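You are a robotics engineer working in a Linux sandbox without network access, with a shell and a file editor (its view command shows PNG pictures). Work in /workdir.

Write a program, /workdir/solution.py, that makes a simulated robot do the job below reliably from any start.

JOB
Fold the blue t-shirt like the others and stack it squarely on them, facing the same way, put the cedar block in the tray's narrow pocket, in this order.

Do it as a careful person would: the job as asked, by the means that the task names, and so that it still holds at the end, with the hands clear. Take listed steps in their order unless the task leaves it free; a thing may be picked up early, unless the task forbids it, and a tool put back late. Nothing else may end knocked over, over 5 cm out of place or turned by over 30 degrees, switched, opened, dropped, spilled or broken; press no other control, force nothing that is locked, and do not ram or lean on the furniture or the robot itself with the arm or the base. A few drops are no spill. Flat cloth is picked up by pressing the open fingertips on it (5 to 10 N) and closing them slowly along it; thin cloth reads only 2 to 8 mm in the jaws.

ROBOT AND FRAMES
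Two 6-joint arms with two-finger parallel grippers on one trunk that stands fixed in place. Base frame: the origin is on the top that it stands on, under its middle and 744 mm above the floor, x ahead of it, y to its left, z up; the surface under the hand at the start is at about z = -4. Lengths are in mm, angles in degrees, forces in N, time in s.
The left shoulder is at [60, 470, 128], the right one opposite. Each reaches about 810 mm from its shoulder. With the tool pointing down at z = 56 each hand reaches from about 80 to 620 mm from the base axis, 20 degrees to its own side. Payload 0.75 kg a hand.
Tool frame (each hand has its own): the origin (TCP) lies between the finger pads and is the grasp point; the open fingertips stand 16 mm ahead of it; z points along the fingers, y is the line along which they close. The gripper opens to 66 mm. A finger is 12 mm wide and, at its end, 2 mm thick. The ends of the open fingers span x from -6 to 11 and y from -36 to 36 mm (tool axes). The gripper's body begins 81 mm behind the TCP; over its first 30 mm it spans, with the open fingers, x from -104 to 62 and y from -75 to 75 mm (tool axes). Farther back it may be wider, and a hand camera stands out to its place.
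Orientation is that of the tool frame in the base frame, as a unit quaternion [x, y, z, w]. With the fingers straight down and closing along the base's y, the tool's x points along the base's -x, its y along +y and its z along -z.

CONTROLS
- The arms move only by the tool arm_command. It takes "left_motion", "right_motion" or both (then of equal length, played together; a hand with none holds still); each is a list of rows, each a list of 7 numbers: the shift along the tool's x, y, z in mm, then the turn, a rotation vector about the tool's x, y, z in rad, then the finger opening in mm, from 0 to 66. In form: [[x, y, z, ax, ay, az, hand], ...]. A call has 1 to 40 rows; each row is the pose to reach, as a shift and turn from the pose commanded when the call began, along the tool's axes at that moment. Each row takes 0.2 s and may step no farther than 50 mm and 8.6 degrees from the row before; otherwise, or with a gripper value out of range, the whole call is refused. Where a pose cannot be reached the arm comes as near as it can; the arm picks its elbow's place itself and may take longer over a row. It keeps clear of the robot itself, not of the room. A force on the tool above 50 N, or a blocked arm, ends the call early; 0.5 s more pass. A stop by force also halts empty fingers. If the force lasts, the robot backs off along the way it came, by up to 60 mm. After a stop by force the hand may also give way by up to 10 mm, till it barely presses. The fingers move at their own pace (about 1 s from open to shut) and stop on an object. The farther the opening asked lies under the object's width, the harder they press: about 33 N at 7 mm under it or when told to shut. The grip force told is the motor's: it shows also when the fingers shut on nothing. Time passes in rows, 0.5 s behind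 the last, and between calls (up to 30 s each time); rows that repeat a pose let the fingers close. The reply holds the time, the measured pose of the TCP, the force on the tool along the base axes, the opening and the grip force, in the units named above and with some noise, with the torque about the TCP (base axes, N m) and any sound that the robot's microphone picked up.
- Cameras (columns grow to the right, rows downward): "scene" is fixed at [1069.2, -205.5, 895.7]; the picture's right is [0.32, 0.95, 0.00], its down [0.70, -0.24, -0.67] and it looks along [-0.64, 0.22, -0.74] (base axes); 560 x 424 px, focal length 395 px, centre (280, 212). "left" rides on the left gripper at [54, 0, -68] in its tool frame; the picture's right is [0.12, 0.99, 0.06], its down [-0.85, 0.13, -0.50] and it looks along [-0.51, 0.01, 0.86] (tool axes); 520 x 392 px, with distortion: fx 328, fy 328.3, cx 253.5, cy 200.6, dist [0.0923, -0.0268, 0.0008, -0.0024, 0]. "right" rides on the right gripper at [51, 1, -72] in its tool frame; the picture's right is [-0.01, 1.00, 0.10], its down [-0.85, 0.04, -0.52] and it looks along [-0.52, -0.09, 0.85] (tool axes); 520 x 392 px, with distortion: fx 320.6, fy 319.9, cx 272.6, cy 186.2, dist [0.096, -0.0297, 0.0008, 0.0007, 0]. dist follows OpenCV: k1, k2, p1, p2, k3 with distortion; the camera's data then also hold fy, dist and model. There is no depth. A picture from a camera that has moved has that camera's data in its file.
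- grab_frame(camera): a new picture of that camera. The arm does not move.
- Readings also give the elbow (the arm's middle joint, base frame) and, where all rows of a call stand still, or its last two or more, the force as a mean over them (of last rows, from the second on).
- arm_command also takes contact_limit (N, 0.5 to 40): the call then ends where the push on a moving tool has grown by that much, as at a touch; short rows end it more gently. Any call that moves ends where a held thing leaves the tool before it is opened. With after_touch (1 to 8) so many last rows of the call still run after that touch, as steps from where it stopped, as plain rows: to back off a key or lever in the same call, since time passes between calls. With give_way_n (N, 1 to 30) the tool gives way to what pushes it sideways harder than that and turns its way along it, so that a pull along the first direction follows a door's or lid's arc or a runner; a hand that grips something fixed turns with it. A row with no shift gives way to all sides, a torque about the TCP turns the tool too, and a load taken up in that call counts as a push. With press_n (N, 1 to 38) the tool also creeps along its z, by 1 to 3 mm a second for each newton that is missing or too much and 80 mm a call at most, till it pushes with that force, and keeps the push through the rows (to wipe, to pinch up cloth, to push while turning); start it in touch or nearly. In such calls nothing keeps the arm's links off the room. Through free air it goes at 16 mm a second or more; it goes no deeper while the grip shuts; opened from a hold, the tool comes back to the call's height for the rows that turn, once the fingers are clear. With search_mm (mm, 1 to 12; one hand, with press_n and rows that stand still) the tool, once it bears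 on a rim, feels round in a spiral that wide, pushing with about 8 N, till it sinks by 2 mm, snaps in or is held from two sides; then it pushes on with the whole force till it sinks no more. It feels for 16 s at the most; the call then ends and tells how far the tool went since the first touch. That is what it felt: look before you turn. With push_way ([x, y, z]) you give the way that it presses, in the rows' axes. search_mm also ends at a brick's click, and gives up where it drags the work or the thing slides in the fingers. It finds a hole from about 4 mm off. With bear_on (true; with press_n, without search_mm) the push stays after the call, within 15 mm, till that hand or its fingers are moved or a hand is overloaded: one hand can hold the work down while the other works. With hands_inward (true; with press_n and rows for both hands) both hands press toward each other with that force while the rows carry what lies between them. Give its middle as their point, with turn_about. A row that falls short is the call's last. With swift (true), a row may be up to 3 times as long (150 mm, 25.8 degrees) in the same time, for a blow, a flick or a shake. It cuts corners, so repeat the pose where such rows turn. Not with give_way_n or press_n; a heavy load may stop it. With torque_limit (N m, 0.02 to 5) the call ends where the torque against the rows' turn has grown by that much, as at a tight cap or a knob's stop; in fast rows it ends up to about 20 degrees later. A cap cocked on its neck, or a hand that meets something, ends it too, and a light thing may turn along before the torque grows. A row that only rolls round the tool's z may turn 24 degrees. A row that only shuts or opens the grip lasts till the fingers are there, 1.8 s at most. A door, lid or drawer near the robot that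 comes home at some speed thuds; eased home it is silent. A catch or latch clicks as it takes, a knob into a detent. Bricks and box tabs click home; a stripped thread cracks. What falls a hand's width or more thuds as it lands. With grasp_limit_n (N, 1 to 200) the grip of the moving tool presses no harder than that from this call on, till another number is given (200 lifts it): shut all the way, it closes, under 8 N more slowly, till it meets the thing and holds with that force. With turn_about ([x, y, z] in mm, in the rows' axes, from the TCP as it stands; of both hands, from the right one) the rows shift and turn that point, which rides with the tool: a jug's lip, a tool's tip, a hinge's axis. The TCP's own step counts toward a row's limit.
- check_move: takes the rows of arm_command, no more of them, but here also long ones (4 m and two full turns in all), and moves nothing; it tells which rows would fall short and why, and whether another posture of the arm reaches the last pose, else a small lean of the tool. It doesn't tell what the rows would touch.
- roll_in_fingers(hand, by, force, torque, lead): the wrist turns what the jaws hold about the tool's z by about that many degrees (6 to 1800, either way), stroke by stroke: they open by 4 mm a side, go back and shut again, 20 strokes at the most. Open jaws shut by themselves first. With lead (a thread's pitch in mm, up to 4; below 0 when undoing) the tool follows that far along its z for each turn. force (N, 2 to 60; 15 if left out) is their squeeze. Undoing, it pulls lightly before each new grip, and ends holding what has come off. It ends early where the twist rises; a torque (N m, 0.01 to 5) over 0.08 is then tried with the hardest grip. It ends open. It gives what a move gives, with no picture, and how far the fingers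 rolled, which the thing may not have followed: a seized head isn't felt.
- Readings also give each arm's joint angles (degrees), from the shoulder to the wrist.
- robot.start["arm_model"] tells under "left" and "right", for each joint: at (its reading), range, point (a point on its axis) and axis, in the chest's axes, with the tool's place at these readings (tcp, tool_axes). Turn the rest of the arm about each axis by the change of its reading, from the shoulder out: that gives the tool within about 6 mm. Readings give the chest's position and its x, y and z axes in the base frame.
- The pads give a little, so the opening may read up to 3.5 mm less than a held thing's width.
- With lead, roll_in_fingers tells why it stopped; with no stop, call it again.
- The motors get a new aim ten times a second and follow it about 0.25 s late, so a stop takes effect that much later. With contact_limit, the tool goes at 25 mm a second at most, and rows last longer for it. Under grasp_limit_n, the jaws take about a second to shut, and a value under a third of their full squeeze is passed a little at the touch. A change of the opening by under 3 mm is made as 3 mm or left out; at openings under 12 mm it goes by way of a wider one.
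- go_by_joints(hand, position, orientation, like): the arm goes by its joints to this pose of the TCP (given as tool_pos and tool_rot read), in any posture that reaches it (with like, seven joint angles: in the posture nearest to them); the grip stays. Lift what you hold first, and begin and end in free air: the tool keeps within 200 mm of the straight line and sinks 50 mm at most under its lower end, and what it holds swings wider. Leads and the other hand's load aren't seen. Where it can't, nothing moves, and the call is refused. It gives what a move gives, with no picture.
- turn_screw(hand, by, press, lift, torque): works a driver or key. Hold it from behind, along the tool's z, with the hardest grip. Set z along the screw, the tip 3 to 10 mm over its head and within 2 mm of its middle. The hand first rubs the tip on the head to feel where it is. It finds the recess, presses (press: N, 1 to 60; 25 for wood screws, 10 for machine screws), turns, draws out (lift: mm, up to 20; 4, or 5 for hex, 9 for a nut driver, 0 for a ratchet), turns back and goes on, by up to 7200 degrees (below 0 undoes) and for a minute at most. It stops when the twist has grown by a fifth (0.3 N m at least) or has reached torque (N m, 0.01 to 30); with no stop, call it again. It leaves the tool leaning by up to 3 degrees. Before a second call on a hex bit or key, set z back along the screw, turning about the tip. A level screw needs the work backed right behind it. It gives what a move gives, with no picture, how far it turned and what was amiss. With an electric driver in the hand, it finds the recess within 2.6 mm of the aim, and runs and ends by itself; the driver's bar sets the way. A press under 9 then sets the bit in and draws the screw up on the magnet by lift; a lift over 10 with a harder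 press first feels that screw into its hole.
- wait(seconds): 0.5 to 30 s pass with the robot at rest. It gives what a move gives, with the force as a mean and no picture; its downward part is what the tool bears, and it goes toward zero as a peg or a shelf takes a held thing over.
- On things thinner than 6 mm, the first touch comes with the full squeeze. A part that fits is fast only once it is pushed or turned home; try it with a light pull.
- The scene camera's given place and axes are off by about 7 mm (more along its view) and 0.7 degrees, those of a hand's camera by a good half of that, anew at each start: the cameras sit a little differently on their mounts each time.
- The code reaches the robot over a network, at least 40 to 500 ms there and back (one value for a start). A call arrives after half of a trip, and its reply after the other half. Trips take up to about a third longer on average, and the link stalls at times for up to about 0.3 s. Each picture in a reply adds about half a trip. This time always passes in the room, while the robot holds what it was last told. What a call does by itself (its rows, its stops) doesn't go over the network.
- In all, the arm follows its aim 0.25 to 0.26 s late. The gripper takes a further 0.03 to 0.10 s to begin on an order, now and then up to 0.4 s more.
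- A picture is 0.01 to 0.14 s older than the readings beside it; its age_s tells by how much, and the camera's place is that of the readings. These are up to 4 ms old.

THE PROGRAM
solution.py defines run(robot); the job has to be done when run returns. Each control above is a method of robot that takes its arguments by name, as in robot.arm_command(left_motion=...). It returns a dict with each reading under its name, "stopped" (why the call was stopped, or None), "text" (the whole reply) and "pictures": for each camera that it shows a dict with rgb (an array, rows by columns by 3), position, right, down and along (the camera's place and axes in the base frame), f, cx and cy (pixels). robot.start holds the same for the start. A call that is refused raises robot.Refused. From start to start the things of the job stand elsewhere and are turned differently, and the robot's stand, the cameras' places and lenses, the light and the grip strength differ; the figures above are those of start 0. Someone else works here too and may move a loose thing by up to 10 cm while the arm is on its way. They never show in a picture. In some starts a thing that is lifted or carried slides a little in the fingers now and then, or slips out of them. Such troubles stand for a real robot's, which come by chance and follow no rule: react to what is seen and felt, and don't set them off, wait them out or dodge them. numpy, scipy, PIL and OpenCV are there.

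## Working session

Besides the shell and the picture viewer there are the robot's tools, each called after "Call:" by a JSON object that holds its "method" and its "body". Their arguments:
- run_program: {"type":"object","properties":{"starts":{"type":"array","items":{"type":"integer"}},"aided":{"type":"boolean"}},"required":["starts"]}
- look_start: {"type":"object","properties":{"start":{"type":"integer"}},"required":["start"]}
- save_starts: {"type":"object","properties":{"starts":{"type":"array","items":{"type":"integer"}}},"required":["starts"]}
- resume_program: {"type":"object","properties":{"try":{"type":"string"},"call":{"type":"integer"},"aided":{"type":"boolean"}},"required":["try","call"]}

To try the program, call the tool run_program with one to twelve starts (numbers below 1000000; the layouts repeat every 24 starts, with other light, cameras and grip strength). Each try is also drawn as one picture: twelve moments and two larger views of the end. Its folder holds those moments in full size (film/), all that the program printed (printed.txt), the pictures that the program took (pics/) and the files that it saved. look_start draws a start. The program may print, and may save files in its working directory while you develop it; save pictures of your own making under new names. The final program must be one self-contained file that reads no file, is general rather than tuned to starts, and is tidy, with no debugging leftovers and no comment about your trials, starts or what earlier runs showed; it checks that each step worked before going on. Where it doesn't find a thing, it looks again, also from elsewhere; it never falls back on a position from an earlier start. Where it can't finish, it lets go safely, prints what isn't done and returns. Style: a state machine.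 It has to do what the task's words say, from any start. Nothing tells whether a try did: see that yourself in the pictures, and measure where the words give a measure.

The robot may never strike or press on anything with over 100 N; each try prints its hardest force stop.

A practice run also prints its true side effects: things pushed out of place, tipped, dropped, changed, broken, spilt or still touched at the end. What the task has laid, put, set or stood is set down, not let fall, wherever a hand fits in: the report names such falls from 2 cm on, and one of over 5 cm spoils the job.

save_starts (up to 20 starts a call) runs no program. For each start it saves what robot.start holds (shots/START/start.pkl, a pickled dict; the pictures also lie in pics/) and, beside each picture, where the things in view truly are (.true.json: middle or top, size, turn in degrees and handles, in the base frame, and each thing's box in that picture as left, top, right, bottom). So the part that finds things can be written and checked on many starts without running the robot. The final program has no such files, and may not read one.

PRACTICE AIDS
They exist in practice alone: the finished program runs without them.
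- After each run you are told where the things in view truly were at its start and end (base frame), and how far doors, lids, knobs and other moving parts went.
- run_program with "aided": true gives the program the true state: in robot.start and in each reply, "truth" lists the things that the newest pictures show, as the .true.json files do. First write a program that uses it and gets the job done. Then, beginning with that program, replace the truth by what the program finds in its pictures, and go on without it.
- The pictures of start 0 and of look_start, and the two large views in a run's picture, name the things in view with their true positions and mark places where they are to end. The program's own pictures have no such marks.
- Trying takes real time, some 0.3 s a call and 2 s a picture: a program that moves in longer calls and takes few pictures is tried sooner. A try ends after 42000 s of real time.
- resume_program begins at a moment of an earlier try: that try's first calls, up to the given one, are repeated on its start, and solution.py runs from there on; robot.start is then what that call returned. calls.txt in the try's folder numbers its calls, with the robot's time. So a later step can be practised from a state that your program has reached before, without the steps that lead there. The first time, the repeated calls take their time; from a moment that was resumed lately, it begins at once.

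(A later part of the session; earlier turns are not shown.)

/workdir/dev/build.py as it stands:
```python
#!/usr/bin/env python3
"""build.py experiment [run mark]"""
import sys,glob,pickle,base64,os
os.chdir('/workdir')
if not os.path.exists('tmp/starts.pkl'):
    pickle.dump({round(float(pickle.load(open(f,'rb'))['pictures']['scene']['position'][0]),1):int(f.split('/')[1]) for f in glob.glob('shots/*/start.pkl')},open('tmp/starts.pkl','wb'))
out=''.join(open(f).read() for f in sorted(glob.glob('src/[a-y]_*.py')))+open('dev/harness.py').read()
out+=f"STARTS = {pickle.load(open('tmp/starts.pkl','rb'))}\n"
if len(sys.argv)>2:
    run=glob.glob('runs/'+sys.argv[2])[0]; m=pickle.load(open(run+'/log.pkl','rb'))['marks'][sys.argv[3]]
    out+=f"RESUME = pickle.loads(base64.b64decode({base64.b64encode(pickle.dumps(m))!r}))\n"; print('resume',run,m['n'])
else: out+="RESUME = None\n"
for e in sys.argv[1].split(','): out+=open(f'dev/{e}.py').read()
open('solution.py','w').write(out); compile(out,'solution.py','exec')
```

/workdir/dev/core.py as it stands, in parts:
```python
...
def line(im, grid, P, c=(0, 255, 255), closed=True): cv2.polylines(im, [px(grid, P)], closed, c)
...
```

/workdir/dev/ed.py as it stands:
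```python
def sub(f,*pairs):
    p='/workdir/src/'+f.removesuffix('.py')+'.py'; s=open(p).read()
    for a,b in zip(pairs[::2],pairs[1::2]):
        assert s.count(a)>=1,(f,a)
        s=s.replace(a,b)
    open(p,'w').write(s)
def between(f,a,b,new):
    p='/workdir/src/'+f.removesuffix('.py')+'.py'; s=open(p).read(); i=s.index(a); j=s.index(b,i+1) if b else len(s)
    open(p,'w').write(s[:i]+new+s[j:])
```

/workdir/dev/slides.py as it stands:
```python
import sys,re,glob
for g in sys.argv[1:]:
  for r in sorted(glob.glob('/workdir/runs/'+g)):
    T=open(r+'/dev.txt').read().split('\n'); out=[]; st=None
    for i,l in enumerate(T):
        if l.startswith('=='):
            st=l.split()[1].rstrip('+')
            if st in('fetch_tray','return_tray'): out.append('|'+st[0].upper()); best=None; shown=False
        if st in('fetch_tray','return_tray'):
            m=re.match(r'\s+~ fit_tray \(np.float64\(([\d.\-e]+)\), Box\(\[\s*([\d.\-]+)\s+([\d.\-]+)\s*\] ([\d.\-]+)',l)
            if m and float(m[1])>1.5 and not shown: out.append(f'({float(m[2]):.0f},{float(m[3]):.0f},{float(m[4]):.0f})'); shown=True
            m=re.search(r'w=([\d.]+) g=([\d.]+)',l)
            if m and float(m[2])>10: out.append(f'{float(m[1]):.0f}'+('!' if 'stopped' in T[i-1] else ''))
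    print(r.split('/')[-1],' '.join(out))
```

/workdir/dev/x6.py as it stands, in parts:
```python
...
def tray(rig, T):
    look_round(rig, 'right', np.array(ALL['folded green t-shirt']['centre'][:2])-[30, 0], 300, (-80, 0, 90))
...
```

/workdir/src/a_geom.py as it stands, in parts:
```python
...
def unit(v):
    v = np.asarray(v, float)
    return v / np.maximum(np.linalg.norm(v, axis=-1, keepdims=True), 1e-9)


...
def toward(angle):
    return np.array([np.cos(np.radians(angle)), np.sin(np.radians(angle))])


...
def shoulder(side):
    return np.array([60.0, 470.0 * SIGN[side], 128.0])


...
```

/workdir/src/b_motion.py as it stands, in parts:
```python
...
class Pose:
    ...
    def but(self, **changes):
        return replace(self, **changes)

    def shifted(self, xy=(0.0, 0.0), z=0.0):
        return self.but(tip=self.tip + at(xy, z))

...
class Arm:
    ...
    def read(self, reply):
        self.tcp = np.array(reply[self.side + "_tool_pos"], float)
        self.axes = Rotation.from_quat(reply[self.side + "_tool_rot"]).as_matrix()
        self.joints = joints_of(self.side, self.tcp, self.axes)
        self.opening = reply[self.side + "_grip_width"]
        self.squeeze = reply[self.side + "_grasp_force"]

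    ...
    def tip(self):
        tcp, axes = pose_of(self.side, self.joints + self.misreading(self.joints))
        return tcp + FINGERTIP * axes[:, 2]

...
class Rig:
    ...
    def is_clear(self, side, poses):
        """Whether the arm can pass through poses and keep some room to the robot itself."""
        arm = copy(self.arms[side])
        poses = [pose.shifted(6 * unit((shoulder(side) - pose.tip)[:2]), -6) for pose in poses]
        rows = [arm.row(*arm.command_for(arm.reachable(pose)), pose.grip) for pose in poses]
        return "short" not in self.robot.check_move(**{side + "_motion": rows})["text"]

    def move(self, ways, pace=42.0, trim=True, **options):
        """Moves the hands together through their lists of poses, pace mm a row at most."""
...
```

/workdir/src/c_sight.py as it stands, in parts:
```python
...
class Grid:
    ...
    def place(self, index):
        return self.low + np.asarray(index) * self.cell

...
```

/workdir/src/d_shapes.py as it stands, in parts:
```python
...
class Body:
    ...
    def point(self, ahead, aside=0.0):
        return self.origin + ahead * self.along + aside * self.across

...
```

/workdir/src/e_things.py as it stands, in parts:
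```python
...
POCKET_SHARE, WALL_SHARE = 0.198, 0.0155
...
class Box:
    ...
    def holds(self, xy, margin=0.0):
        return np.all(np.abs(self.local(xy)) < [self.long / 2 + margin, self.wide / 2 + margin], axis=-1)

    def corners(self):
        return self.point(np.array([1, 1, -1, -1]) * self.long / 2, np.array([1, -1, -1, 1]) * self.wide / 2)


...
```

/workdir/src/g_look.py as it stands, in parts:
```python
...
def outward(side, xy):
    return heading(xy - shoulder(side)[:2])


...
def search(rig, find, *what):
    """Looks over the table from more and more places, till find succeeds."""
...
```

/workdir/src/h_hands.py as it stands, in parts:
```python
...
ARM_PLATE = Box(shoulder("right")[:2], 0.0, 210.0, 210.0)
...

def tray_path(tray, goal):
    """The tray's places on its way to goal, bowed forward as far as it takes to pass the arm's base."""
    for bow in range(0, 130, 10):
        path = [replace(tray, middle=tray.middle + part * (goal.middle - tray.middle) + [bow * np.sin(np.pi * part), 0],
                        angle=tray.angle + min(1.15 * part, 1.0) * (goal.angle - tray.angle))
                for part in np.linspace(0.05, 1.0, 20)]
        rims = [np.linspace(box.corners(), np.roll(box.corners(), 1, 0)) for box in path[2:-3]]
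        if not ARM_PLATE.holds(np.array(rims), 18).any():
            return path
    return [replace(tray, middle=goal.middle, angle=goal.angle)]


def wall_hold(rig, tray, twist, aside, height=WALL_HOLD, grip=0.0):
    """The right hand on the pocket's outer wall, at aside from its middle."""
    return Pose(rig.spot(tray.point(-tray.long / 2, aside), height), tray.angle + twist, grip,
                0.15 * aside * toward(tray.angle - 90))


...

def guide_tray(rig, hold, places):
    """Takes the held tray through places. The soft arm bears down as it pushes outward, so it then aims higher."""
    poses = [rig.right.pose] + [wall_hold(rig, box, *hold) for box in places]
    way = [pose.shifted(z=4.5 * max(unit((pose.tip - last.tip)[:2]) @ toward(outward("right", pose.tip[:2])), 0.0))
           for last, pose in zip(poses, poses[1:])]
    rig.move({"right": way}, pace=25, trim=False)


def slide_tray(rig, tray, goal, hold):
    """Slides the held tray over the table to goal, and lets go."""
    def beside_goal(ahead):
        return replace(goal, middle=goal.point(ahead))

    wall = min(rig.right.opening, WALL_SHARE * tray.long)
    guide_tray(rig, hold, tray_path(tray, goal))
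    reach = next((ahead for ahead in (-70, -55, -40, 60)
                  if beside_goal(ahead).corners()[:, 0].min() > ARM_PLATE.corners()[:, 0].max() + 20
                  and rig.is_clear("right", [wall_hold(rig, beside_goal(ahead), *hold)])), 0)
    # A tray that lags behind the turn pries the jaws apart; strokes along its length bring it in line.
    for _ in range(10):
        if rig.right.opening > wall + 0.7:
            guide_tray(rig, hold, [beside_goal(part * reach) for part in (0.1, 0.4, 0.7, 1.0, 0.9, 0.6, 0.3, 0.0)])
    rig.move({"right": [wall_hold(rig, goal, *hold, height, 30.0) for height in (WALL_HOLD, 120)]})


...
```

View /workdir/tmp/v.png

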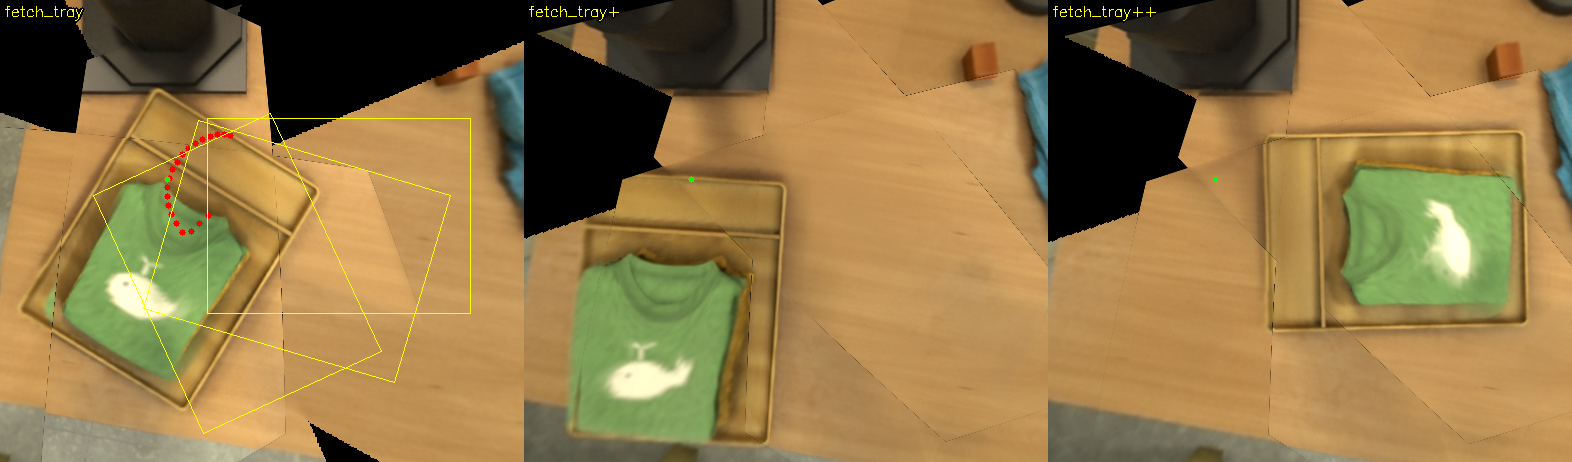

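```bash
cd /workdir; for r in $(ls runs | cut -d_ -f1 | sort -u | sed -n '/02[0-9]\|03[0-9]\|04[01]/p'); do f=$(ls -d runs/${r}_* | head -1); echo "## $r ($(ls -d runs/${r}_* | wc -l))" $(grep -hE "^(BLOCK_HOLD|WALL_HOLD)" $f/solution.py) $(sed -n '/^def \(slide\|guide\)_tray/,/^def let_go/p' $f/solution.py | grep -E "z=|height|lift" | head -3 | tr -s ' ' | cut -c1-130); done; python3 dev/slides.py '039*' '040*' '041*' | cut -c1-170; cat dev/g7.py
```

```text
## 020 (12) BLOCK_HOLD = 8.0 def hold(box, height, grip): return Pose(rig.spot(box.point(-box.long / 2), height), box.angle + twist, grip)
## 021 (1) BLOCK_HOLD = 8.0 def hold(box, height, grip): return Pose(rig.spot(box.point(-box.long / 2), height), box.angle + twist, grip)
## 022 (1) BLOCK_HOLD = 8.0 def hold(box, height, grip): return Pose(rig.spot(box.point(-box.long / 2), height), box.angle + twist, grip)
## 023 (1) BLOCK_HOLD = 8.0 def hold(box, height, grip): return Pose(rig.spot(box.point(-box.long / 2), height), box.angle + twist, grip)
## 024 (1) BLOCK_HOLD = 8.0 def hold(box, height, grip): return Pose(rig.spot(box.point(-box.long / 2), height), box.angle + twist, grip)
## 025 (1) BLOCK_HOLD = 8.0 def hold(box, height, grip): return Pose(rig.spot(box.point(-box.long / 2), height), box.angle + twist, grip)
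## 026 (1) BLOCK_HOLD = 8.0 def hold(box, height, grip): return Pose(rig.spot(box.point(-box.long / 2), height), box.angle + twist, grip)
## 027 (1) BLOCK_HOLD = 8.0 def hold(box, height, grip): return Pose(rig.spot(box.point(-box.long / 2), height), box.angle + twist, grip)
## 028 (12) BLOCK_HOLD = 8.0 def hold(box, height, grip): return Pose(rig.spot(box.point(-box.long / 2), height), box.angle + twist, grip)
## 029 (1) BLOCK_HOLD = 8.0 def hold(box, height, grip): return Pose(rig.spot(box.point(-box.long / 2), height), box.angle + twist, grip)
## 030 (1) BLOCK_HOLD = 8.0 def hold(box, height, grip): return Pose(rig.spot(box.point(-box.long / 2), height), box.angle + twist, grip)
## 031 (1) BLOCK_HOLD = 8.0 def hold(box, height, grip): return Pose(rig.spot(box.point(-box.long / 2), height), box.angle + twist, grip)
## 032 (1) BLOCK_HOLD = 8.0 def hold(box, height, grip): return Pose(rig.spot(box.point(-box.long / 2), height), box.angle + twist, grip)
## 033 (12) BLOCK_HOLD = 8.0 def hold(box, height, grip): return Pose(rig.spot(box.point(-box.long / 2), height), box.angle + twist, grip)
## 034 (12) BLOCK_HOLD = 8.0 rig.move({"right": [wall_hold(rig, goal, twist, height, 30.0) for height in (8, 120)]})
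## 035 (1) BLOCK_HOLD = 8.0 rig.move({"right": [wall_hold(rig, goal, twist, height, 30.0) for height in (8, 120)]})
## 036 (1) BLOCK_HOLD = WALL_HOLD = 8.0 rig.move({"right": [wall_hold(rig, goal, *hold, height, grip) for height, grip in ((8, 0.0), (8, 30.0), (120, 30.0))]})
## 037 (7) BLOCK_HOLD = WALL_HOLD = 8.0 rig.move({"right": [wall_hold(rig, goal, *hold, height, grip) for height, grip in ((8, 0.0), (8, 30.0), (120, 30.0))]})
## 039 (3) BLOCK_HOLD = WALL_HOLD = 8.0 way = [pose.shifted(z=0 dev pics runs shots solution.py src start0 tmp max(unit((pose.tip - last.tip)[:2]) @ toward(outward("right", pose.tip[:2])), 0.0)) rig.move({"right": [wall_hold(rig, goal, *hold, height, 30.0) for height in (WALL_HOLD, 120)]})
## 040 (5) BLOCK_HOLD = WALL_HOLD = 8.0 way = [pose.shifted(z=5 dev pics runs shots solution.py src start0 tmp max(unit((pose.tip - last.tip)[:2]) @ toward(outward("right", pose.tip[:2])), 0.0)) rig.move({"right": [wall_hold(rig, goal, *hold, height, 30.0) for height in (WALL_HOLD, 120)]})
## 041 (12) BLOCK_HOLD = WALL_HOLD = 8.0 way = [pose.shifted(z=4.5 dev pics runs shots solution.py src start0 tmp max(unit((pose.tip - last.tip)[:2]) @ toward(outward("right", pose.tip[:2])), 0.0)) rig.move({"right": [wall_hold(rig, goal, *hold, height, 30.0) for height in (WALL_HOLD, 120)]})
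039_start110 |F (413,-420,28) 5 22 16 12 9 7 5 |F (352,-245,89) 5 5 |F (344,-237,87) |R (342,-238,87) 5 14 9 8 6 5 |R (420,-409,31)
039_start117 |F (462,-444,0) 5 25 18 14 11 8 6 |F (344,-245,87) |R (344,-245,87) 5 23 14! |R (371,-343,35) 5 9! |R (371,-343,35) 6 8 5 |R (470,-442,0)
039_start119 |F (409,-372,32) 5 18 14 10 8 5 |F (353,-244,85) 5 6 |F (348,-244,84) |R (348,-243,85) 5 15 12 10 8 6 5 |R (405,-353,34)
040_start114 |F (355,-523,17) 4 5 4 |F (339,-241,90) |R (340,-241,90) 4 5 4 |R (365,-520,17)
040_start117 |F (462,-444,0) 5 23 17 12 9 6 5 |F (339,-245,89) |R (339,-245,89) 5 20 14 9 7 5 |R (466,-434,1)
040_start119 |F (409,-372,32) 5 17 13 9 7 5 |F (341,-244,89) |R (341,-244,89) 5 14 11 9 8 6 5 |R (416,-364,33)
040_start22 |F (516,-246,-6) 4 22 14 10 7 5 |F (345,-240,88) |R (342,-243,88) 4 21 14 10 7 4 |R (522,-232,-4)
040_start97 |F (366,-320,-1) 5 20 14 10 6 5 |F (337,-245,89) |R (337,-245,89) 5 10 6 5 |R (376,-320,-1)
041_start120 |F (566,-342,23) 5 5 |F (343,-246,88) |R (343,-244,88) 5 5 |R (568,-338,26)
041_start126 |F (504,-222,17) 5 15 8 5 |F (334,-246,89) |R (334,-245,89) 5 14 5 |R (504,-209,19)
041_start129 |F (368,-334,2) 5 24 18 15 11 9 7 5 |F (335,-241,88) |R (334,-242,88) 5 23 18 16 13 11 10 9 8 7 6 5 |R (377,-318,3)
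041_start131 |F (377,-460,-32) 5 27 16 11 7 5 |F (339,-244,88) |R (339,-244,88) 5 20 15 12 10 7 6 5 |R (393,-454,-32)
041_start132 |F (576,-386,-1) 4 7 5 |F (337,-242,89) |R (336,-242,89) 4 4 |R (582,-379,0)
041_start133 |F (579,-385,-20) 4 18 12 8 5 |F (351,-242,86) |R (347,-246,87) 4 20 14 10 7 4 |R (588,-368,-19)
041_start135 |F (472,-435,-2) 5 11 7 5 |F (339,-244,89) |R (338,-245,89) 5 8 5 |R (475,-428,-1)
041_start137 |F (411,-435,-13) 5 19 11 7 5 |F (336,-242,90) |R (336,-242,90) 5 16 12 9 7 6 |R (424,-410,-8) 5 6 |R (421,-412,-8)
041_start139 |F (406,-428,23) 5 5 |F (337,-241,88) |R (337,-240,88) 5 13 10 7 5 |R (409,-413,27)
041_start140 |F (429,-400,12) 5 8 5 |F (335,-239,89) |R (335,-237,90) 5 8 5 |R (434,-392,13)
041_start141 |F (462,-444,0) 5 12 5 |F (335,-244,89) |R (335,-244,89) 5 10 5 |R (466,-442,0)
041_start142 
def survey(self):
    self.see_tray(); return 'fetch_tray'
Job.survey = survey
Job.stack = lambda s: 'return_tray'
```

```bash
cd /workdir/dev && cp -r ../src ../tmp/src_045 && python3 - <<'EOF'
from ed import *
between('h_hands','def tray_path(','def wall_hold','''def tray_path(tray, goal):
    """The tray's places on its way to goal, bowed forward as far as it takes to pass the arm's base."""
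    def bowed(bow):
        return [replace(tray, middle=tray.middle + part * (goal.middle - tray.middle) + [bow * np.sin(np.pi * part), 0],
                        angle=tray.angle + min(1.15 * part, 1.0) * (goal.angle - tray.angle))
                for part in np.linspace(0.05, 1.0, 20)]

    def passes(path):
        rims = [np.linspace(box.corners(), np.roll(box.corners(), 1, 0)) for box in path[2:-3]]
        return not ARM_PLATE.holds(np.array(rims), 18).any()

    return next(filter(passes, map(bowed, range(0, 130, 10))), bowed(0))


''')
between('h_hands','def slide_tray(','def let_go','''def line_up_tray(rig, hold, place, opening):
    """A tray that lags behind the turn pries the jaws past opening; strokes along its length bring it in line."""
    def beside(ahead):
        return replace(place, middle=place.point(ahead))

    reach = next((ahead for ahead in (-70, -55, -40, 60)
                  if beside(ahead).corners()[:, 0].min() > ARM_PLATE.corners()[:, 0].max() + 20
                  and rig.is_clear("right", [wall_hold(rig, beside(ahead), *hold)])), 0)
    for _ in range(10):
        if reach and rig.right.opening > opening:
            guide_tray(rig, hold, [beside(part * reach) for part in (0.1, 0.4, 0.7, 1.0, 0.9, 0.6, 0.3, 0.0)])


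def slide_tray(rig, tray, goal, hold):
    """Slides the held tray over the table to goal, leg by leg, and lets go."""
    wall, path = min(rig.right.opening, WALL_SHARE * tray.long), tray_path(tray, goal)
    for leg, play in (path[:6], 4.0), (path[6:12], 4.0), (path[12:], 0.7):
        guide_tray(rig, hold, leg)
        line_up_tray(rig, hold, leg[-1], wall + play)
    rig.move({"right": [wall_hold(rig, goal, *hold, height, 30.0) for height in (WALL_HOLD, 120)]})


''')
sub('b_motion','''        poses = [pose.shifted(6 * unit((shoulder(side) - pose.tip)[:2]), -6) for pose in poses]
''','''        half_turned = arm.pose.but(yaw=(arm.pose.yaw + poses[0].yaw) / 2)
        poses = [half_turned] + [pose.shifted(6 * unit((shoulder(side) - pose.tip)[:2]), -6) for pose in poses]
''')
s=open('slides.py').read()
s=s.replace("""out.append(f'{float(m[1]):.0f}'+""","""out.append(('/' if 'rows=6 ' in T[i-1] else '')+f'{float(m[1]):.0f}'+""")
open('slides.py','w').write(s)
EOF
cd ..; python3 dev/build.py g7,probe && timeout 550 python3 dev/fake.py 4 1008 1009 1017 23 16 | head -30
```

```text
4
  bow 20 80  bow 20 100Not done: the blue shirt is not folded squarely on the pile; the cedar block is not in the tray's narrow pocket
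1008
  bow 20 0  bow 20 0Not done: the blue shirt is not folded squarely on the pile; the cedar block is not in the tray's narrow pocket
1009
  bow 20 30  bow 20 30Not done: the blue shirt is not folded squarely on the pile; the cedar block is not in the tray's narrow pocket
1017
  bow 20 30  bow 20 40Not done: the blue shirt is not folded squarely on the pile; the cedar block is not in the tray's narrow pocket
23
  bow 20 10  bow 20 10Not done: the blue shirt is not folded squarely on the pile; the cedar block is not in the tray's narrow pocket
16
  bow 20 20  bow 20 30Not done: the blue shirt is not folded squarely on the pile; the cedar block is not in the tray's narrow pocket
```

Call:
{"method": "run_program", "body": {"starts": [2003,131,129,117,1028,22,133,1012], "aided": true}}

```text
start 2003: the program ran to its end; ended at 362 s after 231 calls; force stops 3, the hardest at 68 N; side effects: none; picture: runs/046_start2003/film.png
truly, at the start (base frame, mm): blue whale t-shirt middle [621.0, 252.0, 22.0], its own corners (two of the hem, then the upper outer ends) [[588.0, 245.0, 0.0], [613.0, 235.0, -7.0], [668.0, 159.0, -7.0], [607.0, 355.0, -6.0]], the middle of its top edge [667.0, 263.0, -6.0], 21% lying open; cedar block middle [421.0, 310.0, 4.0], turned 159.0 degrees; tray's narrow pocket top [262.0, -390.0, -3.0], turned 59.0 degrees
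truly, at the end (base frame, mm): blue whale t-shirt middle [621.0, 252.0, 22.0], its own corners (two of the hem, then the upper outer ends) [[588.0, 245.0, 0.0], [613.0, 235.0, -7.0], [668.0, 159.0, -7.0], [607.0, 355.0, -6.0]], the middle of its top edge [667.0, 263.0, -6.0], 21% lying open; cedar block middle [421.0, 310.0, 4.0], turned 159.0 degrees; tray's narrow pocket top [270.0, -388.0, -3.0], turned 62.0 degrees; folded green t-shirt middle [403.0, -477.0, 27.0]; folded yellow t-shirt middle [406.0, -476.0, 7.0]; bamboo wardrobe tray middle [388.0, -451.0, 0.0], turned 62.0 degrees
fetch_tray: a move ended early: stopped in row 5 (right hand): the force on the tool passed its limit at 68 N (the readings are from after the stop); the commanded pose is now the measured one
fetch_tray: a move ended early: stopped in row 3 (right hand): the force on the tool passed its limit at 62 N (the readings are from after the stop); the commanded pose is now the measured one
return_tray: a move ended early: stopped in row 6 (right hand): the force on the tool passed its limit at 50 N (the readings are from after the stop); the commanded pose is now the measured one
Not done: the blue shirt is not folded squarely on the pile; the cedar block is not in the tray's narrow pocket

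start 131: the program ran to its end; ended at 220 s after 164 calls; force stops 0; side effects: none; picture: runs/046_start131/film.png
truly, at the start (base frame, mm): blue whale t-shirt middle [621.0, 252.0, 22.0], its own corners (two of the hem, then the upper outer ends) [[588.0, 245.0, 0.0], [613.0, 235.0, -7.0], [668.0, 159.0, -7.0], [607.0, 355.0, -6.0]], the middle of its top edge [667.0, 264.0, -6.0], 21% lying open; cedar block middle [421.0, 310.0, 4.0], turned 159.0 degrees; tray's narrow pocket top [263.0, -390.0, -3.0], turned 59.0 degrees; bamboo wardrobe tray middle [377.0, -459.0, 0.0], turned 59.0 degrees
truly, at the end (base frame, mm): blue whale t-shirt middle [621.0, 252.0, 22.0], its own corners (two of the hem, then the upper outer ends) [[588.0, 245.0, 0.0], [613.0, 235.0, -7.0], [668.0, 159.0, -7.0], [607.0, 355.0, -6.0]], the middle of its top edge [667.0, 264.0, -6.0], 21% lying open; cedar block middle [421.0, 310.0, 4.0], turned 159.0 degrees; tray's narrow pocket top [270.0, -389.0, -3.0], turned 62.0 degrees; folded green t-shirt middle [421.0, -476.0, 27.0]; folded yellow t-shirt middle [424.0, -475.0, 7.0]; bamboo wardrobe tray middle [388.0, -453.0, 0.0], turned 62.0 degrees
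Not done: the blue shirt is not folded squarely on the pile; the cedar block is not in the tray's narrow pocket

start 129: the program ran to its end; ended at 204 s after 128 calls; force stops 0; side effects: none; picture: runs/046_start129/film.png
truly, at the start (base frame, mm): blue whale t-shirt middle [418.0, 425.0, 23.0], its own corners (two of the hem, then the upper outer ends) [[387.0, 411.0, 1.0], [413.0, 406.0, -6.0], [482.0, 343.0, -6.0], [384.0, 522.0, -6.0]], the middle of its top edge [460.0, 445.0, -6.0], 22% lying open; cedar block middle [249.0, 303.0, 5.0], turned 10.0 degrees; tray's narrow pocket top [234.0, -342.0, -2.0], turned 92.0 degrees; folded green t-shirt middle [399.0, -339.0, 27.0]; folded yellow t-shirt middle [401.0, -336.0, 8.0]; bamboo wardrobe tray middle [364.0, -339.0, 1.0], turned 92.0 degrees
truly, at the end (base frame, mm): blue whale t-shirt middle [418.0, 425.0, 23.0], its own corners (two of the hem, then the upper outer ends) [[387.0, 411.0, 1.0], [413.0, 406.0, -6.0], [482.0, 343.0, -6.0], [384.0, 522.0, -6.0]], the middle of its top edge [460.0, 445.0, -6.0], 22% lying open; cedar block middle [249.0, 303.0, 5.0], turned 10.0 degrees; tray's narrow pocket top [242.0, -335.0, -2.0], turned 95.0 degrees; folded green t-shirt middle [406.0, -337.0, 27.0]; folded yellow t-shirt middle [408.0, -335.0, 8.0]; bamboo wardrobe tray middle [370.0, -323.0, 1.0], turned 95.0 degrees
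Not done: the blue shirt is not folded squarely on the pile; the cedar block is not in the tray's narrow pocket

start 117: the program ran to its end; ended at 208 s after 134 calls; force stops 0; side effects: none; picture: runs/046_start117/film.png
truly, at the start (base frame, mm): blue whale t-shirt middle [593.0, 334.0, 26.0], its own corners (two of the hem, then the upper outer ends) [[562.0, 321.0, 4.0], [588.0, 315.0, -3.0], [655.0, 250.0, -3.0], [561.0, 432.0, -3.0]], the middle of its top edge [636.0, 353.0, -3.0], 21% lying open; cedar block middle [419.0, 431.0, 7.0], turned -179.0 degrees; tray's narrow pocket top [323.0, -448.0, 1.0], turned 90.0 degrees
truly, at the end (base frame, mm): blue whale t-shirt middle [593.0, 334.0, 26.0], its own corners (two of the hem, then the upper outer ends) [[562.0, 321.0, 4.0], [588.0, 315.0, -3.0], [655.0, 250.0, -3.0], [561.0, 432.0, -3.0]], the middle of its top edge [636.0, 353.0, -3.0], 21% lying open; cedar block middle [419.0, 431.0, 7.0], turned -179.0 degrees; tray's narrow pocket top [327.0, -440.0, 1.0], turned 91.0 degrees; folded green t-shirt middle [483.0, -444.0, 31.0]; folded yellow t-shirt middle [485.0, -442.0, 11.0]; bamboo wardrobe tray middle [461.0, -438.0, 4.0], turned 91.0 degrees
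Not done: the blue shirt is not folded squarely on the pile; the cedar block is not in the tray's narrow pocket

start 1028: the program ran to its end; ended at 200 s after 148 calls; force stops 0; side effects: none; picture: runs/046_start1028/film.png
truly, at the start (base frame, mm): blue whale t-shirt middle [381.0, 499.0, 28.0], its own corners (two of the hem, then the upper outer ends) [[355.0, 477.0, 6.0], [381.0, 480.0, -1.0], [466.0, 439.0, -1.0], [320.0, 583.0, 0.0]], the middle of its top edge [416.0, 530.0, 0.0], 21% lying open; cedar block middle [171.0, 365.0, 9.0], turned -90.0 degrees; tray's narrow pocket top [309.0, -424.0, 3.0], turned 102.0 degrees; folded green t-shirt middle [466.0, -400.0, 32.0]; folded yellow t-shirt middle [468.0, -397.0, 13.0]; bamboo wardrobe tray middle [430.0, -399.0, 6.0], turned 102.0 degrees
truly, at the end (base frame, mm): blue whale t-shirt middle [381.0, 499.0, 28.0], its own corners (two of the hem, then the upper outer ends) [[355.0, 477.0, 6.0], [381.0, 480.0, -1.0], [466.0, 439.0, -1.0], [320.0, 583.0, 0.0]], the middle of its top edge [416.0, 530.0, 0.0], 21% lying open; cedar block middle [171.0, 365.0, 9.0], turned -90.0 degrees; tray's narrow pocket top [316.0, -416.0, 3.0], turned 103.0 degrees; folded green t-shirt middle [473.0, -389.0, 32.0]; folded yellow t-shirt middle [474.0, -386.0, 13.0]; bamboo wardrobe tray middle [436.0, -389.0, 6.0], turned 103.0 degrees
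Not done: the blue shirt is not folded squarely on the pile; the cedar block is not in the tray's narrow pocket

start 22: the program ran to its end; ended at 193 s after 136 calls; force stops 0; side effects: none; picture: runs/046_start22/film.png
truly, at the start (base frame, mm): blue whale t-shirt middle [452.0, 491.0, 25.0], its own corners (two of the hem, then the upper outer ends) [[422.0, 475.0, 3.0], [449.0, 472.0, -4.0], [522.0, 414.0, -4.0], [411.0, 586.0, -3.0]], the middle of its top edge [493.0, 514.0, -3.0], 22% lying open; cedar block middle [248.0, 483.0, 6.0], turned 149.0 degrees; tray's narrow pocket top [405.0, -231.0, 0.0], turned 84.0 degrees; folded green t-shirt middle [554.0, -247.0, 29.0]; bamboo wardrobe tray middle [523.0, -243.0, 2.0], turned 84.0 degrees; folded yellow t-shirt middle [557.0, -245.0, 9.0]
truly, at the end (base frame, mm): blue whale t-shirt middle [452.0, 491.0, 25.0], its own corners (two of the hem, then the upper outer ends) [[422.0, 475.0, 3.0], [449.0, 472.0, -4.0], [522.0, 414.0, -4.0], [411.0, 586.0, -3.0]], the middle of its top edge [493.0, 514.0, -3.0], 22% lying open; cedar block middle [248.0, 483.0, 6.0], turned 149.0 degrees; tray's narrow pocket top [412.0, -220.0, 0.0], turned 87.0 degrees; folded green t-shirt middle [558.0, -227.0, 29.0]; folded yellow t-shirt middle [561.0, -225.0, 9.0]; bamboo wardrobe tray middle [529.0, -227.0, 2.0], turned 87.0 degrees
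Not done: the blue shirt is not folded squarely on the pile; the cedar block is not in the tray's narrow pocket

start 133: the program ran to its end; ended at 216 s after 136 calls; force stops 0; side effects: none; picture: runs/046_start133/film.png
truly, at the start (base frame, mm): blue whale t-shirt middle [484.0, 461.0, 24.0], its own corners (two of the hem, then the upper outer ends) [[453.0, 447.0, 2.0], [479.0, 443.0, -5.0], [549.0, 380.0, -5.0], [449.0, 559.0, -5.0]], the middle of its top edge [526.0, 482.0, -5.0], 21% lying open; cedar block middle [335.0, 424.0, 5.0], turned 54.0 degrees; tray's narrow pocket top [468.0, -338.0, -2.0], turned 71.0 degrees; folded green t-shirt middle [610.0, -388.0, 28.0]; bamboo wardrobe tray middle [580.0, -376.0, 1.0], turned 71.0 degrees; folded yellow t-shirt middle [613.0, -386.0, 8.0]
truly, at the end (base frame, mm): blue whale t-shirt middle [484.0, 461.0, 24.0], its own corners (two of the hem, then the upper outer ends) [[453.0, 447.0, 2.0], [479.0, 443.0, -5.0], [549.0, 380.0, -5.0], [449.0, 559.0, -5.0]], the middle of its top edge [526.0, 482.0, -5.0], 21% lying open; cedar block middle [335.0, 424.0, 5.0], turned 54.0 degrees; tray's narrow pocket top [476.0, -326.0, -2.0], turned 72.0 degrees; folded green t-shirt middle [614.0, -380.0, 28.0]; folded yellow t-shirt middle [617.0, -378.0, 8.0]; bamboo wardrobe tray middle [588.0, -362.0, 1.0], turned 72.0 degrees
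Not done: the blue shirt is not folded squarely on the pile; the cedar block is not in the tray's narrow pocket

start 1012: the program ran to its end; ended at 227 s after 139 calls; force stops 0; side effects: none; picture: runs/046_start1012/film.png
truly, at the start (base frame, mm): blue whale t-shirt middle [507.0, 362.0, 27.0], its own corners (two of the hem, then the upper outer ends) [[475.0, 353.0, 5.0], [500.0, 344.0, -2.0], [559.0, 271.0, -2.0], [488.0, 464.0, -2.0]], the middle of its top edge [553.0, 375.0, -2.0], 21% lying open; cedar block middle [326.0, 426.0, 7.0], turned -29.0 degrees; tray's narrow pocket top [164.0, -270.0, 1.0], turned 86.0 degrees; folded green t-shirt middle [321.0, -283.0, 31.0]; folded yellow t-shirt middle [323.0, -280.0, 11.0]; bamboo wardrobe tray middle [288.0, -279.0, 4.0], turned 86.0 degrees
truly, at the end (base frame, mm): blue whale t-shirt middle [507.0, 362.0, 27.0], its own corners (two of the hem, then the upper outer ends) [[475.0, 353.0, 5.0], [500.0, 344.0, -2.0], [559.0, 271.0, -2.0], [488.0, 464.0, -2.0]], the middle of its top edge [553.0, 375.0, -2.0], 21% lying open; cedar block middle [326.0, 426.0, 7.0], turned -29.0 degrees; tray's narrow pocket top [172.0, -270.0, 1.0], turned 87.0 degrees; folded green t-shirt middle [332.0, -279.0, 31.0]; folded yellow t-shirt middle [334.0, -276.0, 11.0]; bamboo wardrobe tray middle [296.0, -278.0, 4.0], turned 87.0 degrees
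fetch_tray: a move ended early: out of reach
Not done: the blue shirt is not folded squarely on the pile; the cedar block is not in the tray's narrow pocket
```

```bash
cd /workdir/dev; python3 slides.py '046*' | cut -c1-330; cat > x8.py <<'EOF'
import sys,re
T=open(f'/workdir/runs/{sys.argv[1]}/dev.txt').read().split('\n')
for a,l in zip(T,T[1:]):
    m=re.search(r'w=([\d.]+) g=([\d.]+)',l)
    if m and float(m[2])>10: print(a.split()[0],a.split()[2],re.sub(r' +',' ',re.sub(r'lean=\[.*?\]| g=.*','',l))[3:],re.findall(r'stopped in row \d+',a)[:1] or '')
EOF
python3 x8.py 046_start2003 | head -42; grep -B4 "!! TROUBLE" ../runs/046_start1012/dev.txt | cut -c1-420
```

```text
046_start1012 |F (288,-277,-4) 5 /5 /7 9 7 |F (363,-290,79) 5 /5 /5 5 |F (337,-240,89) |R (337,-241,88) 5 /10 6 /10 6 6 5 |R (296,-274,-3)
046_start1028 |F (429,-399,12) 5 /9 7 /12 8 13 9 5 |F (354,-236,87) 5 /5 /5 5 |F (348,-240,87) |R (343,-246,87) 5 /8 /13 10 8 13 9 6 5 |R (436,-389,12)
046_start117 |F (462,-444,0) 5 /10 8 /16 13 11 9 15 11 8 6 5 |F (342,-244,90) |R (342,-244,89) 5 /9 8 /14 12 10 8 15 12 8 6 5 |R (466,-435,0)
046_start129 |F (368,-335,2) 5 /9 8 /14 11 9 15 13 10 8 5 |F (341,-243,86) |R (340,-243,86) 5 /9 /11 8 10 7 5 |R (376,-318,6)
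046_start131 |F (377,-460,-32) 5 /13 10 8 /15 12 10 7 15 11 8 6 5 |F (348,-242,90) |R (348,-242,90) 5 /11 9 7 /11 10 8 16 13 11 8 7 5 |R (399,-438,-29) 5 /5 /5 5 |R (388,-453,-29)
046_start133 |F (578,-385,-20) 4 /7 /13 10 6 13 9 6 5 |F (340,-245,90) |R (340,-245,90) 4 /11 8 /14 10 5 9 6 5 |R (587,-371,-19)
046_start2003 |F (377,-460,-32) 5 /14 11 9 10! |F (425,-452,-8) 5 /11 10 8 /18 17! |F (444,-434,16) 5 /10 8 /15 13 11 9 8 13 11 8 6 |F (342,-246,87) |R (342,-246,86) 5 /13 9 7 /17 13 11 9 18 14 10 10! |R (425,-398,-6) 5 /6 /8 9 7 5 |R (388,-450,-29)
046_start22 |F (516,-245,-6) 4 /8 /14 10 7 14 10 7 5 |F (345,-243,87) |R (345,-242,87) 4 /10 8 /14 10 7 10 7 5 |R (522,-229,-3)
[74] rows=3 [ 229.9 -374. -1.5] d=[ 0.1 -0.8 -1.6] yaw=-121 F=[0.8, -0.7, 7.7] w=5.1 
[75] rows=6 [ 229.8 -428.3 -0.1] d=[-5.8 -1.7 -1.4] yaw=-79 F=[-6.0, -0.9, -2.6] w=13.8 
[77] rows=8 [ 240.9 -429.4 1.6] d=[ 5.3 -2.8 1.5] yaw=-79 F=[7.5, -2.5, -2.7] w=10.9 
[78] rows=8 [ 241.5 -428. 2.5] d=[ 5.9 -1.4 2.4] yaw=-79 F=[6.3, 0.2, -3.5] w=9.3 
[79] rows=8 [ 254.2 -423.4 -0.3] d=[18.6 3.2 -0.4] yaw=-79 F=[-1.4, 0.9, 5.5] w=9.9 ['stopped in row 5']
[105] rows=3 [ 253.4 -423.7 -1.3] d=[-0.4 -0.1 -1.4] yaw=-99 F=[0.0, 2.0, 7.7] w=5.1 
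[106] rows=6 [ 255.3 -462.5 1.6] d=[-0.8 -1.1 -1. ] yaw=-65 F=[-6.5, -0.2, -2.3] w=11.2 
[108] rows=8 [ 261. -462.1 1.7] d=[ 4.9 -0.8 1.6] yaw=-65 F=[7.9, 0.6, -3.7] w=9.6 
[109] rows=8 [ 264.1 -461.5 1.5] d=[ 8. -0.1 1.4] yaw=-65 F=[7.6, 2.1, -2.3] w=8.0 
[110] rows=6 [ 279.6 -475.4 1.6] d=[-19.3 -1.9 -2.9] yaw=-31 F=[-31.9, -0.2, 24.4] w=17.6 
[112] rows=8 [ 279.6 -475.4 1.7] d=[-19.3 -1.9 1.6] yaw=-31 F=[0.1, 0.6, 3.4] w=17.3 ['stopped in row 3']
[138] rows=3 [ 280.5 -483.1 -1. ] d=[-0.2 0.2 -1.1] yaw=-74 F=[-0.2, -0.9, 8.9] w=5.1 
[139] rows=6 [ 282.6 -492.7 5.1] d=[-0.1 -2.3 0.5] yaw=-48 F=[-5.1, -0.4, -1.9] w=10.2 
[141] rows=8 [ 287.4 -488.1 1.2] d=[4.6 2.3 1.1] yaw=-48 F=[7.1, 1.7, -2.5] w=8.3 
[142] rows=6 [ 306.5 -480.2 2.6] d=[-3.1 -4.8 -1. ] yaw=-23 F=[-6.1, -3.8, -1.0] w=15.0 
[144] rows=8 [ 317.2 -468.7 1.5] d=[7.7 6.7 1.4] yaw=-23 F=[7.3, 6.0, -1.0] w=13.4 
[145] rows=8 [ 315.1 -467.6 1.3] d=[5.6 7.8 1.2] yaw=-23 F=[8.3, 6.6, 1.1] w=11.2 
[146] rows=8 [ 313.2 -468.8 1.3] d=[3.6 6.6 1.2] yaw=-23 F=[7.2, 2.9, -3.6] w=9.3 
[147] rows=8 [ 313.1 -469.6 2.2] d=[3.6 5.8 2.1] yaw=-23 F=[6.4, 3.7, -4.4] w=8.0 
[148] rows=8 [ 333.3 -424.2 1. ] d=[ 3.3 -13.6 0.9] yaw=0 F=[4.4, -10.2, 2.2] w=13.4 
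[150] rows=8 [ 330. -415. 1.4] d=[-0. -4.3 0.3] yaw=0 F=[-4.9, -6.0, -2.3] w=10.6 
[151] rows=8 [ 330.7 -413.7 2.8] d=[ 0.7 -3. 1.7] yaw=0 F=[-2.2, -3.8, -2.4] w=8.0 
[152] rows=8 [ 330.2 -414.7 1.2] d=[ 0.2 -4. 0.2] yaw=0 F=[-3.2, -5.1, -2.5] w=5.8 
[184] rows=3 [ 336.3 -413.6 -0.7] d=[-0.8 -1.7 -0.8] yaw=-4 F=[0.8, -0.5, 2.3] w=5.1 
[185] rows=6 [ 283. -427.8 -0.5] d=[ 3.4 1.1 -0.6] yaw=-44 F=[5.5, -0.3, -2.2] w=12.8 
[187] rows=8 [ 279.9 -423.8 -0.8] d=[ 0.2 5.1 -0.9] yaw=-44 F=[4.7, 5.4, -4.1] w=9.3 
[188] rows=8 [ 281.5 -423.8 0.2] d=[1.9 5.1 0.1] yaw=-44 F=[4.5, 5.6, -1.9] w=7.4 
[189] rows=6 [ 244.9 -388.5 0.8] d=[-1.6 -1.3 0.3] yaw=-85 F=[0.9, 1.3, -5.1] w=17.0 
[192] rows=8 [ 247.9 -385.3 0.7] d=[1.4 1.9 0.6] yaw=-85 F=[6.7, 3.0, -4.3] w=13.1 
[193] rows=8 [ 249.6 -384.9 1. ] d=[3. 2.3 0.9] yaw=-85 F=[6.3, 3.0, -3.7] w=10.6 
[194] rows=8 [ 247.5 -386.5 -0. ] d=[ 0.9 0.7 -0.1] yaw=-85 F=[6.0, 2.4, -3.2] w=9.0 
[195] rows=8 [ 238.4 -366. 0.9] d=[1. 4.7 0.8] yaw=-122 F=[2.5, 6.9, 0.5] w=17.6 
[197] rows=8 [ 238.9 -370. 0.7] d=[1.5 0.7 0.6] yaw=-122 F=[6.0, 3.6, -4.8] w=14.1 
[198] rows=8 [ 239.9 -370.4 1. ] d=[2.5 0.2 0.9] yaw=-122 F=[8.5, 2.4, -5.1] w=10.2 
[199] rows=8 [ 253.9 -382.8 -0.7] d=[ 16.5 -12.2 -0.8] yaw=-122 F=[3.4, -1.1, 2.6] w=9.6 ['stopped in row 6']
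[215] rows=3 [ 255. -376.1 -1.3] d=[-0.2 1.4 -1.4] yaw=84 F=[1.5, -0.1, 0.0] w=5.1 
[216] rows=6 [ 262.2 -369.4 3.5] d=[-1.4 1.8 -0.8] yaw=75 F=[-6.0, -1.8, -2.4] w=6.1 
[218] rows=6 [ 266.1 -363.6 0.8] d=[3.7 2.2 0.7] yaw=66 F=[1.1, -0.4, -2.2] w=7.7 
[220] rows=8 [ 241.4 -367.5 1.5] d=[4. 3.1 1.4] yaw=58 F=[7.3, 3.3, -4.1] w=9.3 
[222] rows=8 [ 240.9 -371.1 1. ] d=[ 3.5 -0.4 0.9] yaw=58 F=[7.6, 2.1, -3.9] w=7.4 
[223] rows=8 [ 239.3 -369.9 0.3] d=[1.9 0.8 0.2] yaw=58 F=[6.3, 0.2, -4.3] w=5.4 
[72] check_move None right hand would fall short: row 2 (row 2: joint 6 at its end (1 is at the shoulder); shor
[73] check_move None every row is in reach
[74] fetch_tray rows=8 t=112.3 real=147   
    r [ 330.3 -444.2    7. ] d=[  0.3 -46.2  -0.2] yaw=180 lean=[0. 0.] F=[4.6, 2.3, -3.9] w=6.8 g=29.4
!! TROUBLE fetch_tray a move ended early: out of reach
```

```bash
cd /workdir/dev && python3 - <<'EOF'
from ed import *
between('h_hands','def guide_tray(','def line_up_tray','''def guide_tray(rig, hold, places):
    """Takes the tray through places with its held end raised, more so where the soft arm bears down as it pushes outward."""
    poses = [rig.right.pose] + [wall_hold(rig, box, *hold) for box in places]
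    pushes = [unit((pose.tip - last.tip)[:2]) @ toward(outward("right", pose.tip[:2])) for last, pose in zip(poses, poses[1:])]
    rig.move({"right": [pose.shifted(z=4 + 6 * max(push, 0.0)) for pose, push in zip(poses[1:], pushes)]}, pace=25, trim=False)


''')
sub('h_hands','''    rig.move({"right": [wall_hold(rig, goal, *hold, height, 30.0) for height in (WALL_HOLD, 120)]})
''','''    down = wall_hold(rig, goal, *hold)
    rig.move({"right": [down, down.but(grip=30.0), down.but(grip=30.0).shifted(z=112)]})
''')
EOF
cd ..; python3 dev/build.py g7,probe
```

```text
(no output)
```

Call:
{"method": "run_program", "body": {"starts": [2003,131,117,1020], "aided": true}}

```text
start 2003: the program ran to its end; ended at 259 s after 164 calls; force stops 0; side effects: none; picture: runs/047_start2003/film.png
truly, at the start (base frame, mm): blue whale t-shirt middle [621.0, 252.0, 22.0], its own corners (two of the hem, then the upper outer ends) [[588.0, 245.0, 0.0], [613.0, 235.0, -7.0], [668.0, 159.0, -7.0], [607.0, 355.0, -6.0]], the middle of its top edge [667.0, 263.0, -6.0], 21% lying open; cedar block middle [421.0, 310.0, 4.0], turned 159.0 degrees; tray's narrow pocket top [262.0, -390.0, -3.0], turned 59.0 degrees
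truly, at the end (base frame, mm): blue whale t-shirt middle [621.0, 252.0, 22.0], its own corners (two of the hem, then the upper outer ends) [[588.0, 245.0, 0.0], [613.0, 235.0, -7.0], [668.0, 159.0, -7.0], [607.0, 355.0, -6.0]], the middle of its top edge [667.0, 263.0, -6.0], 21% lying open; cedar block middle [421.0, 310.0, 4.0], turned 159.0 degrees; tray's narrow pocket top [273.0, -386.0, -3.0], turned 60.0 degrees; folded green t-shirt middle [406.0, -485.0, 27.0]; folded yellow t-shirt middle [410.0, -485.0, 7.0]; bamboo wardrobe tray middle [389.0, -453.0, 0.0], turned 60.0 degrees
Not done: the blue shirt is not folded squarely on the pile; the cedar block is not in the tray's narrow pocket

start 131: the program ran to its end; ended at 194 s after 145 calls; force stops 0; side effects: none; picture: runs/047_start131/film.png
truly, at the start (base frame, mm): blue whale t-shirt middle [621.0, 252.0, 22.0], its own corners (two of the hem, then the upper outer ends) [[588.0, 245.0, 0.0], [613.0, 235.0, -7.0], [668.0, 159.0, -7.0], [607.0, 355.0, -6.0]], the middle of its top edge [667.0, 264.0, -6.0], 21% lying open; cedar block middle [421.0, 310.0, 4.0], turned 159.0 degrees; tray's narrow pocket top [263.0, -390.0, -3.0], turned 59.0 degrees; bamboo wardrobe tray middle [377.0, -459.0, 0.0], turned 59.0 degrees
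truly, at the end (base frame, mm): blue whale t-shirt middle [621.0, 252.0, 22.0], its own corners (two of the hem, then the upper outer ends) [[588.0, 245.0, 0.0], [613.0, 235.0, -7.0], [668.0, 159.0, -7.0], [607.0, 355.0, -6.0]], the middle of its top edge [667.0, 264.0, -6.0], 21% lying open; cedar block middle [421.0, 310.0, 4.0], turned 159.0 degrees; tray's narrow pocket top [285.0, -378.0, -3.0], turned 59.0 degrees; folded green t-shirt middle [438.0, -468.0, 27.0]; folded yellow t-shirt middle [441.0, -466.0, 7.0]; bamboo wardrobe tray middle [399.0, -448.0, 0.0], turned 59.0 degrees
Not done: the blue shirt is not folded squarely on the pile; the cedar block is not in the tray's narrow pocket

start 117: the program ran to its end; ended at 206 s after 133 calls; force stops 0; side effects: none; picture: runs/047_start117/film.png
truly, at the start (base frame, mm): blue whale t-shirt middle [593.0, 334.0, 26.0], its own corners (two of the hem, then the upper outer ends) [[562.0, 321.0, 4.0], [588.0, 315.0, -3.0], [655.0, 250.0, -3.0], [561.0, 432.0, -3.0]], the middle of its top edge [636.0, 353.0, -3.0], 21% lying open; cedar block middle [419.0, 431.0, 7.0], turned -179.0 degrees; tray's narrow pocket top [323.0, -448.0, 1.0], turned 90.0 degrees
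truly, at the end (base frame, mm): blue whale t-shirt middle [593.0, 334.0, 26.0], its own corners (two of the hem, then the upper outer ends) [[562.0, 321.0, 4.0], [588.0, 315.0, -3.0], [655.0, 250.0, -3.0], [561.0, 432.0, -3.0]], the middle of its top edge [636.0, 353.0, -3.0], 21% lying open; cedar block middle [419.0, 431.0, 7.0], turned -179.0 degrees; tray's narrow pocket top [328.0, -439.0, 1.0], turned 91.0 degrees; folded green t-shirt middle [490.0, -443.0, 31.0]; folded yellow t-shirt middle [492.0, -440.0, 11.0]; bamboo wardrobe tray middle [462.0, -438.0, 4.0], turned 91.0 degrees
Not done: the blue shirt is not folded squarely on the pile; the cedar block is not in the tray's narrow pocket

start 1020: the program ran to its end; ended at 184 s after 118 calls; force stops 0; side effects: none; picture: runs/047_start1020/film.png
truly, at the start (base frame, mm): blue whale t-shirt middle [566.0, 341.0, 21.0], its own corners (two of the hem, then the upper outer ends) [[533.0, 333.0, -1.0], [558.0, 324.0, -8.0], [616.0, 250.0, -8.0], [548.0, 443.0, -8.0]], the middle of its top edge [611.0, 354.0, -7.0], 21% lying open; cedar block middle [349.0, 348.0, 2.0], turned 131.0 degrees; tray's narrow pocket top [457.0, -386.0, -4.0], turned 89.0 degrees
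truly, at the end (base frame, mm): blue whale t-shirt middle [566.0, 341.0, 21.0], its own corners (two of the hem, then the upper outer ends) [[533.0, 333.0, -1.0], [558.0, 324.0, -8.0], [616.0, 250.0, -8.0], [548.0, 443.0, -8.0]], the middle of its top edge [611.0, 354.0, -7.0], 21% lying open; cedar block middle [349.0, 348.0, 2.0], turned 131.0 degrees; tray's narrow pocket top [463.0, -376.0, -4.0], turned 92.0 degrees; folded green t-shirt middle [613.0, -371.0, 25.0]; folded yellow t-shirt middle [614.0, -369.0, 5.0]; bamboo wardrobe tray middle [581.0, -372.0, -2.0], turned 92.0 degrees
Not done: the blue shirt is not folded squarely on the pile; the cedar block is not in the tray's narrow pocket
```

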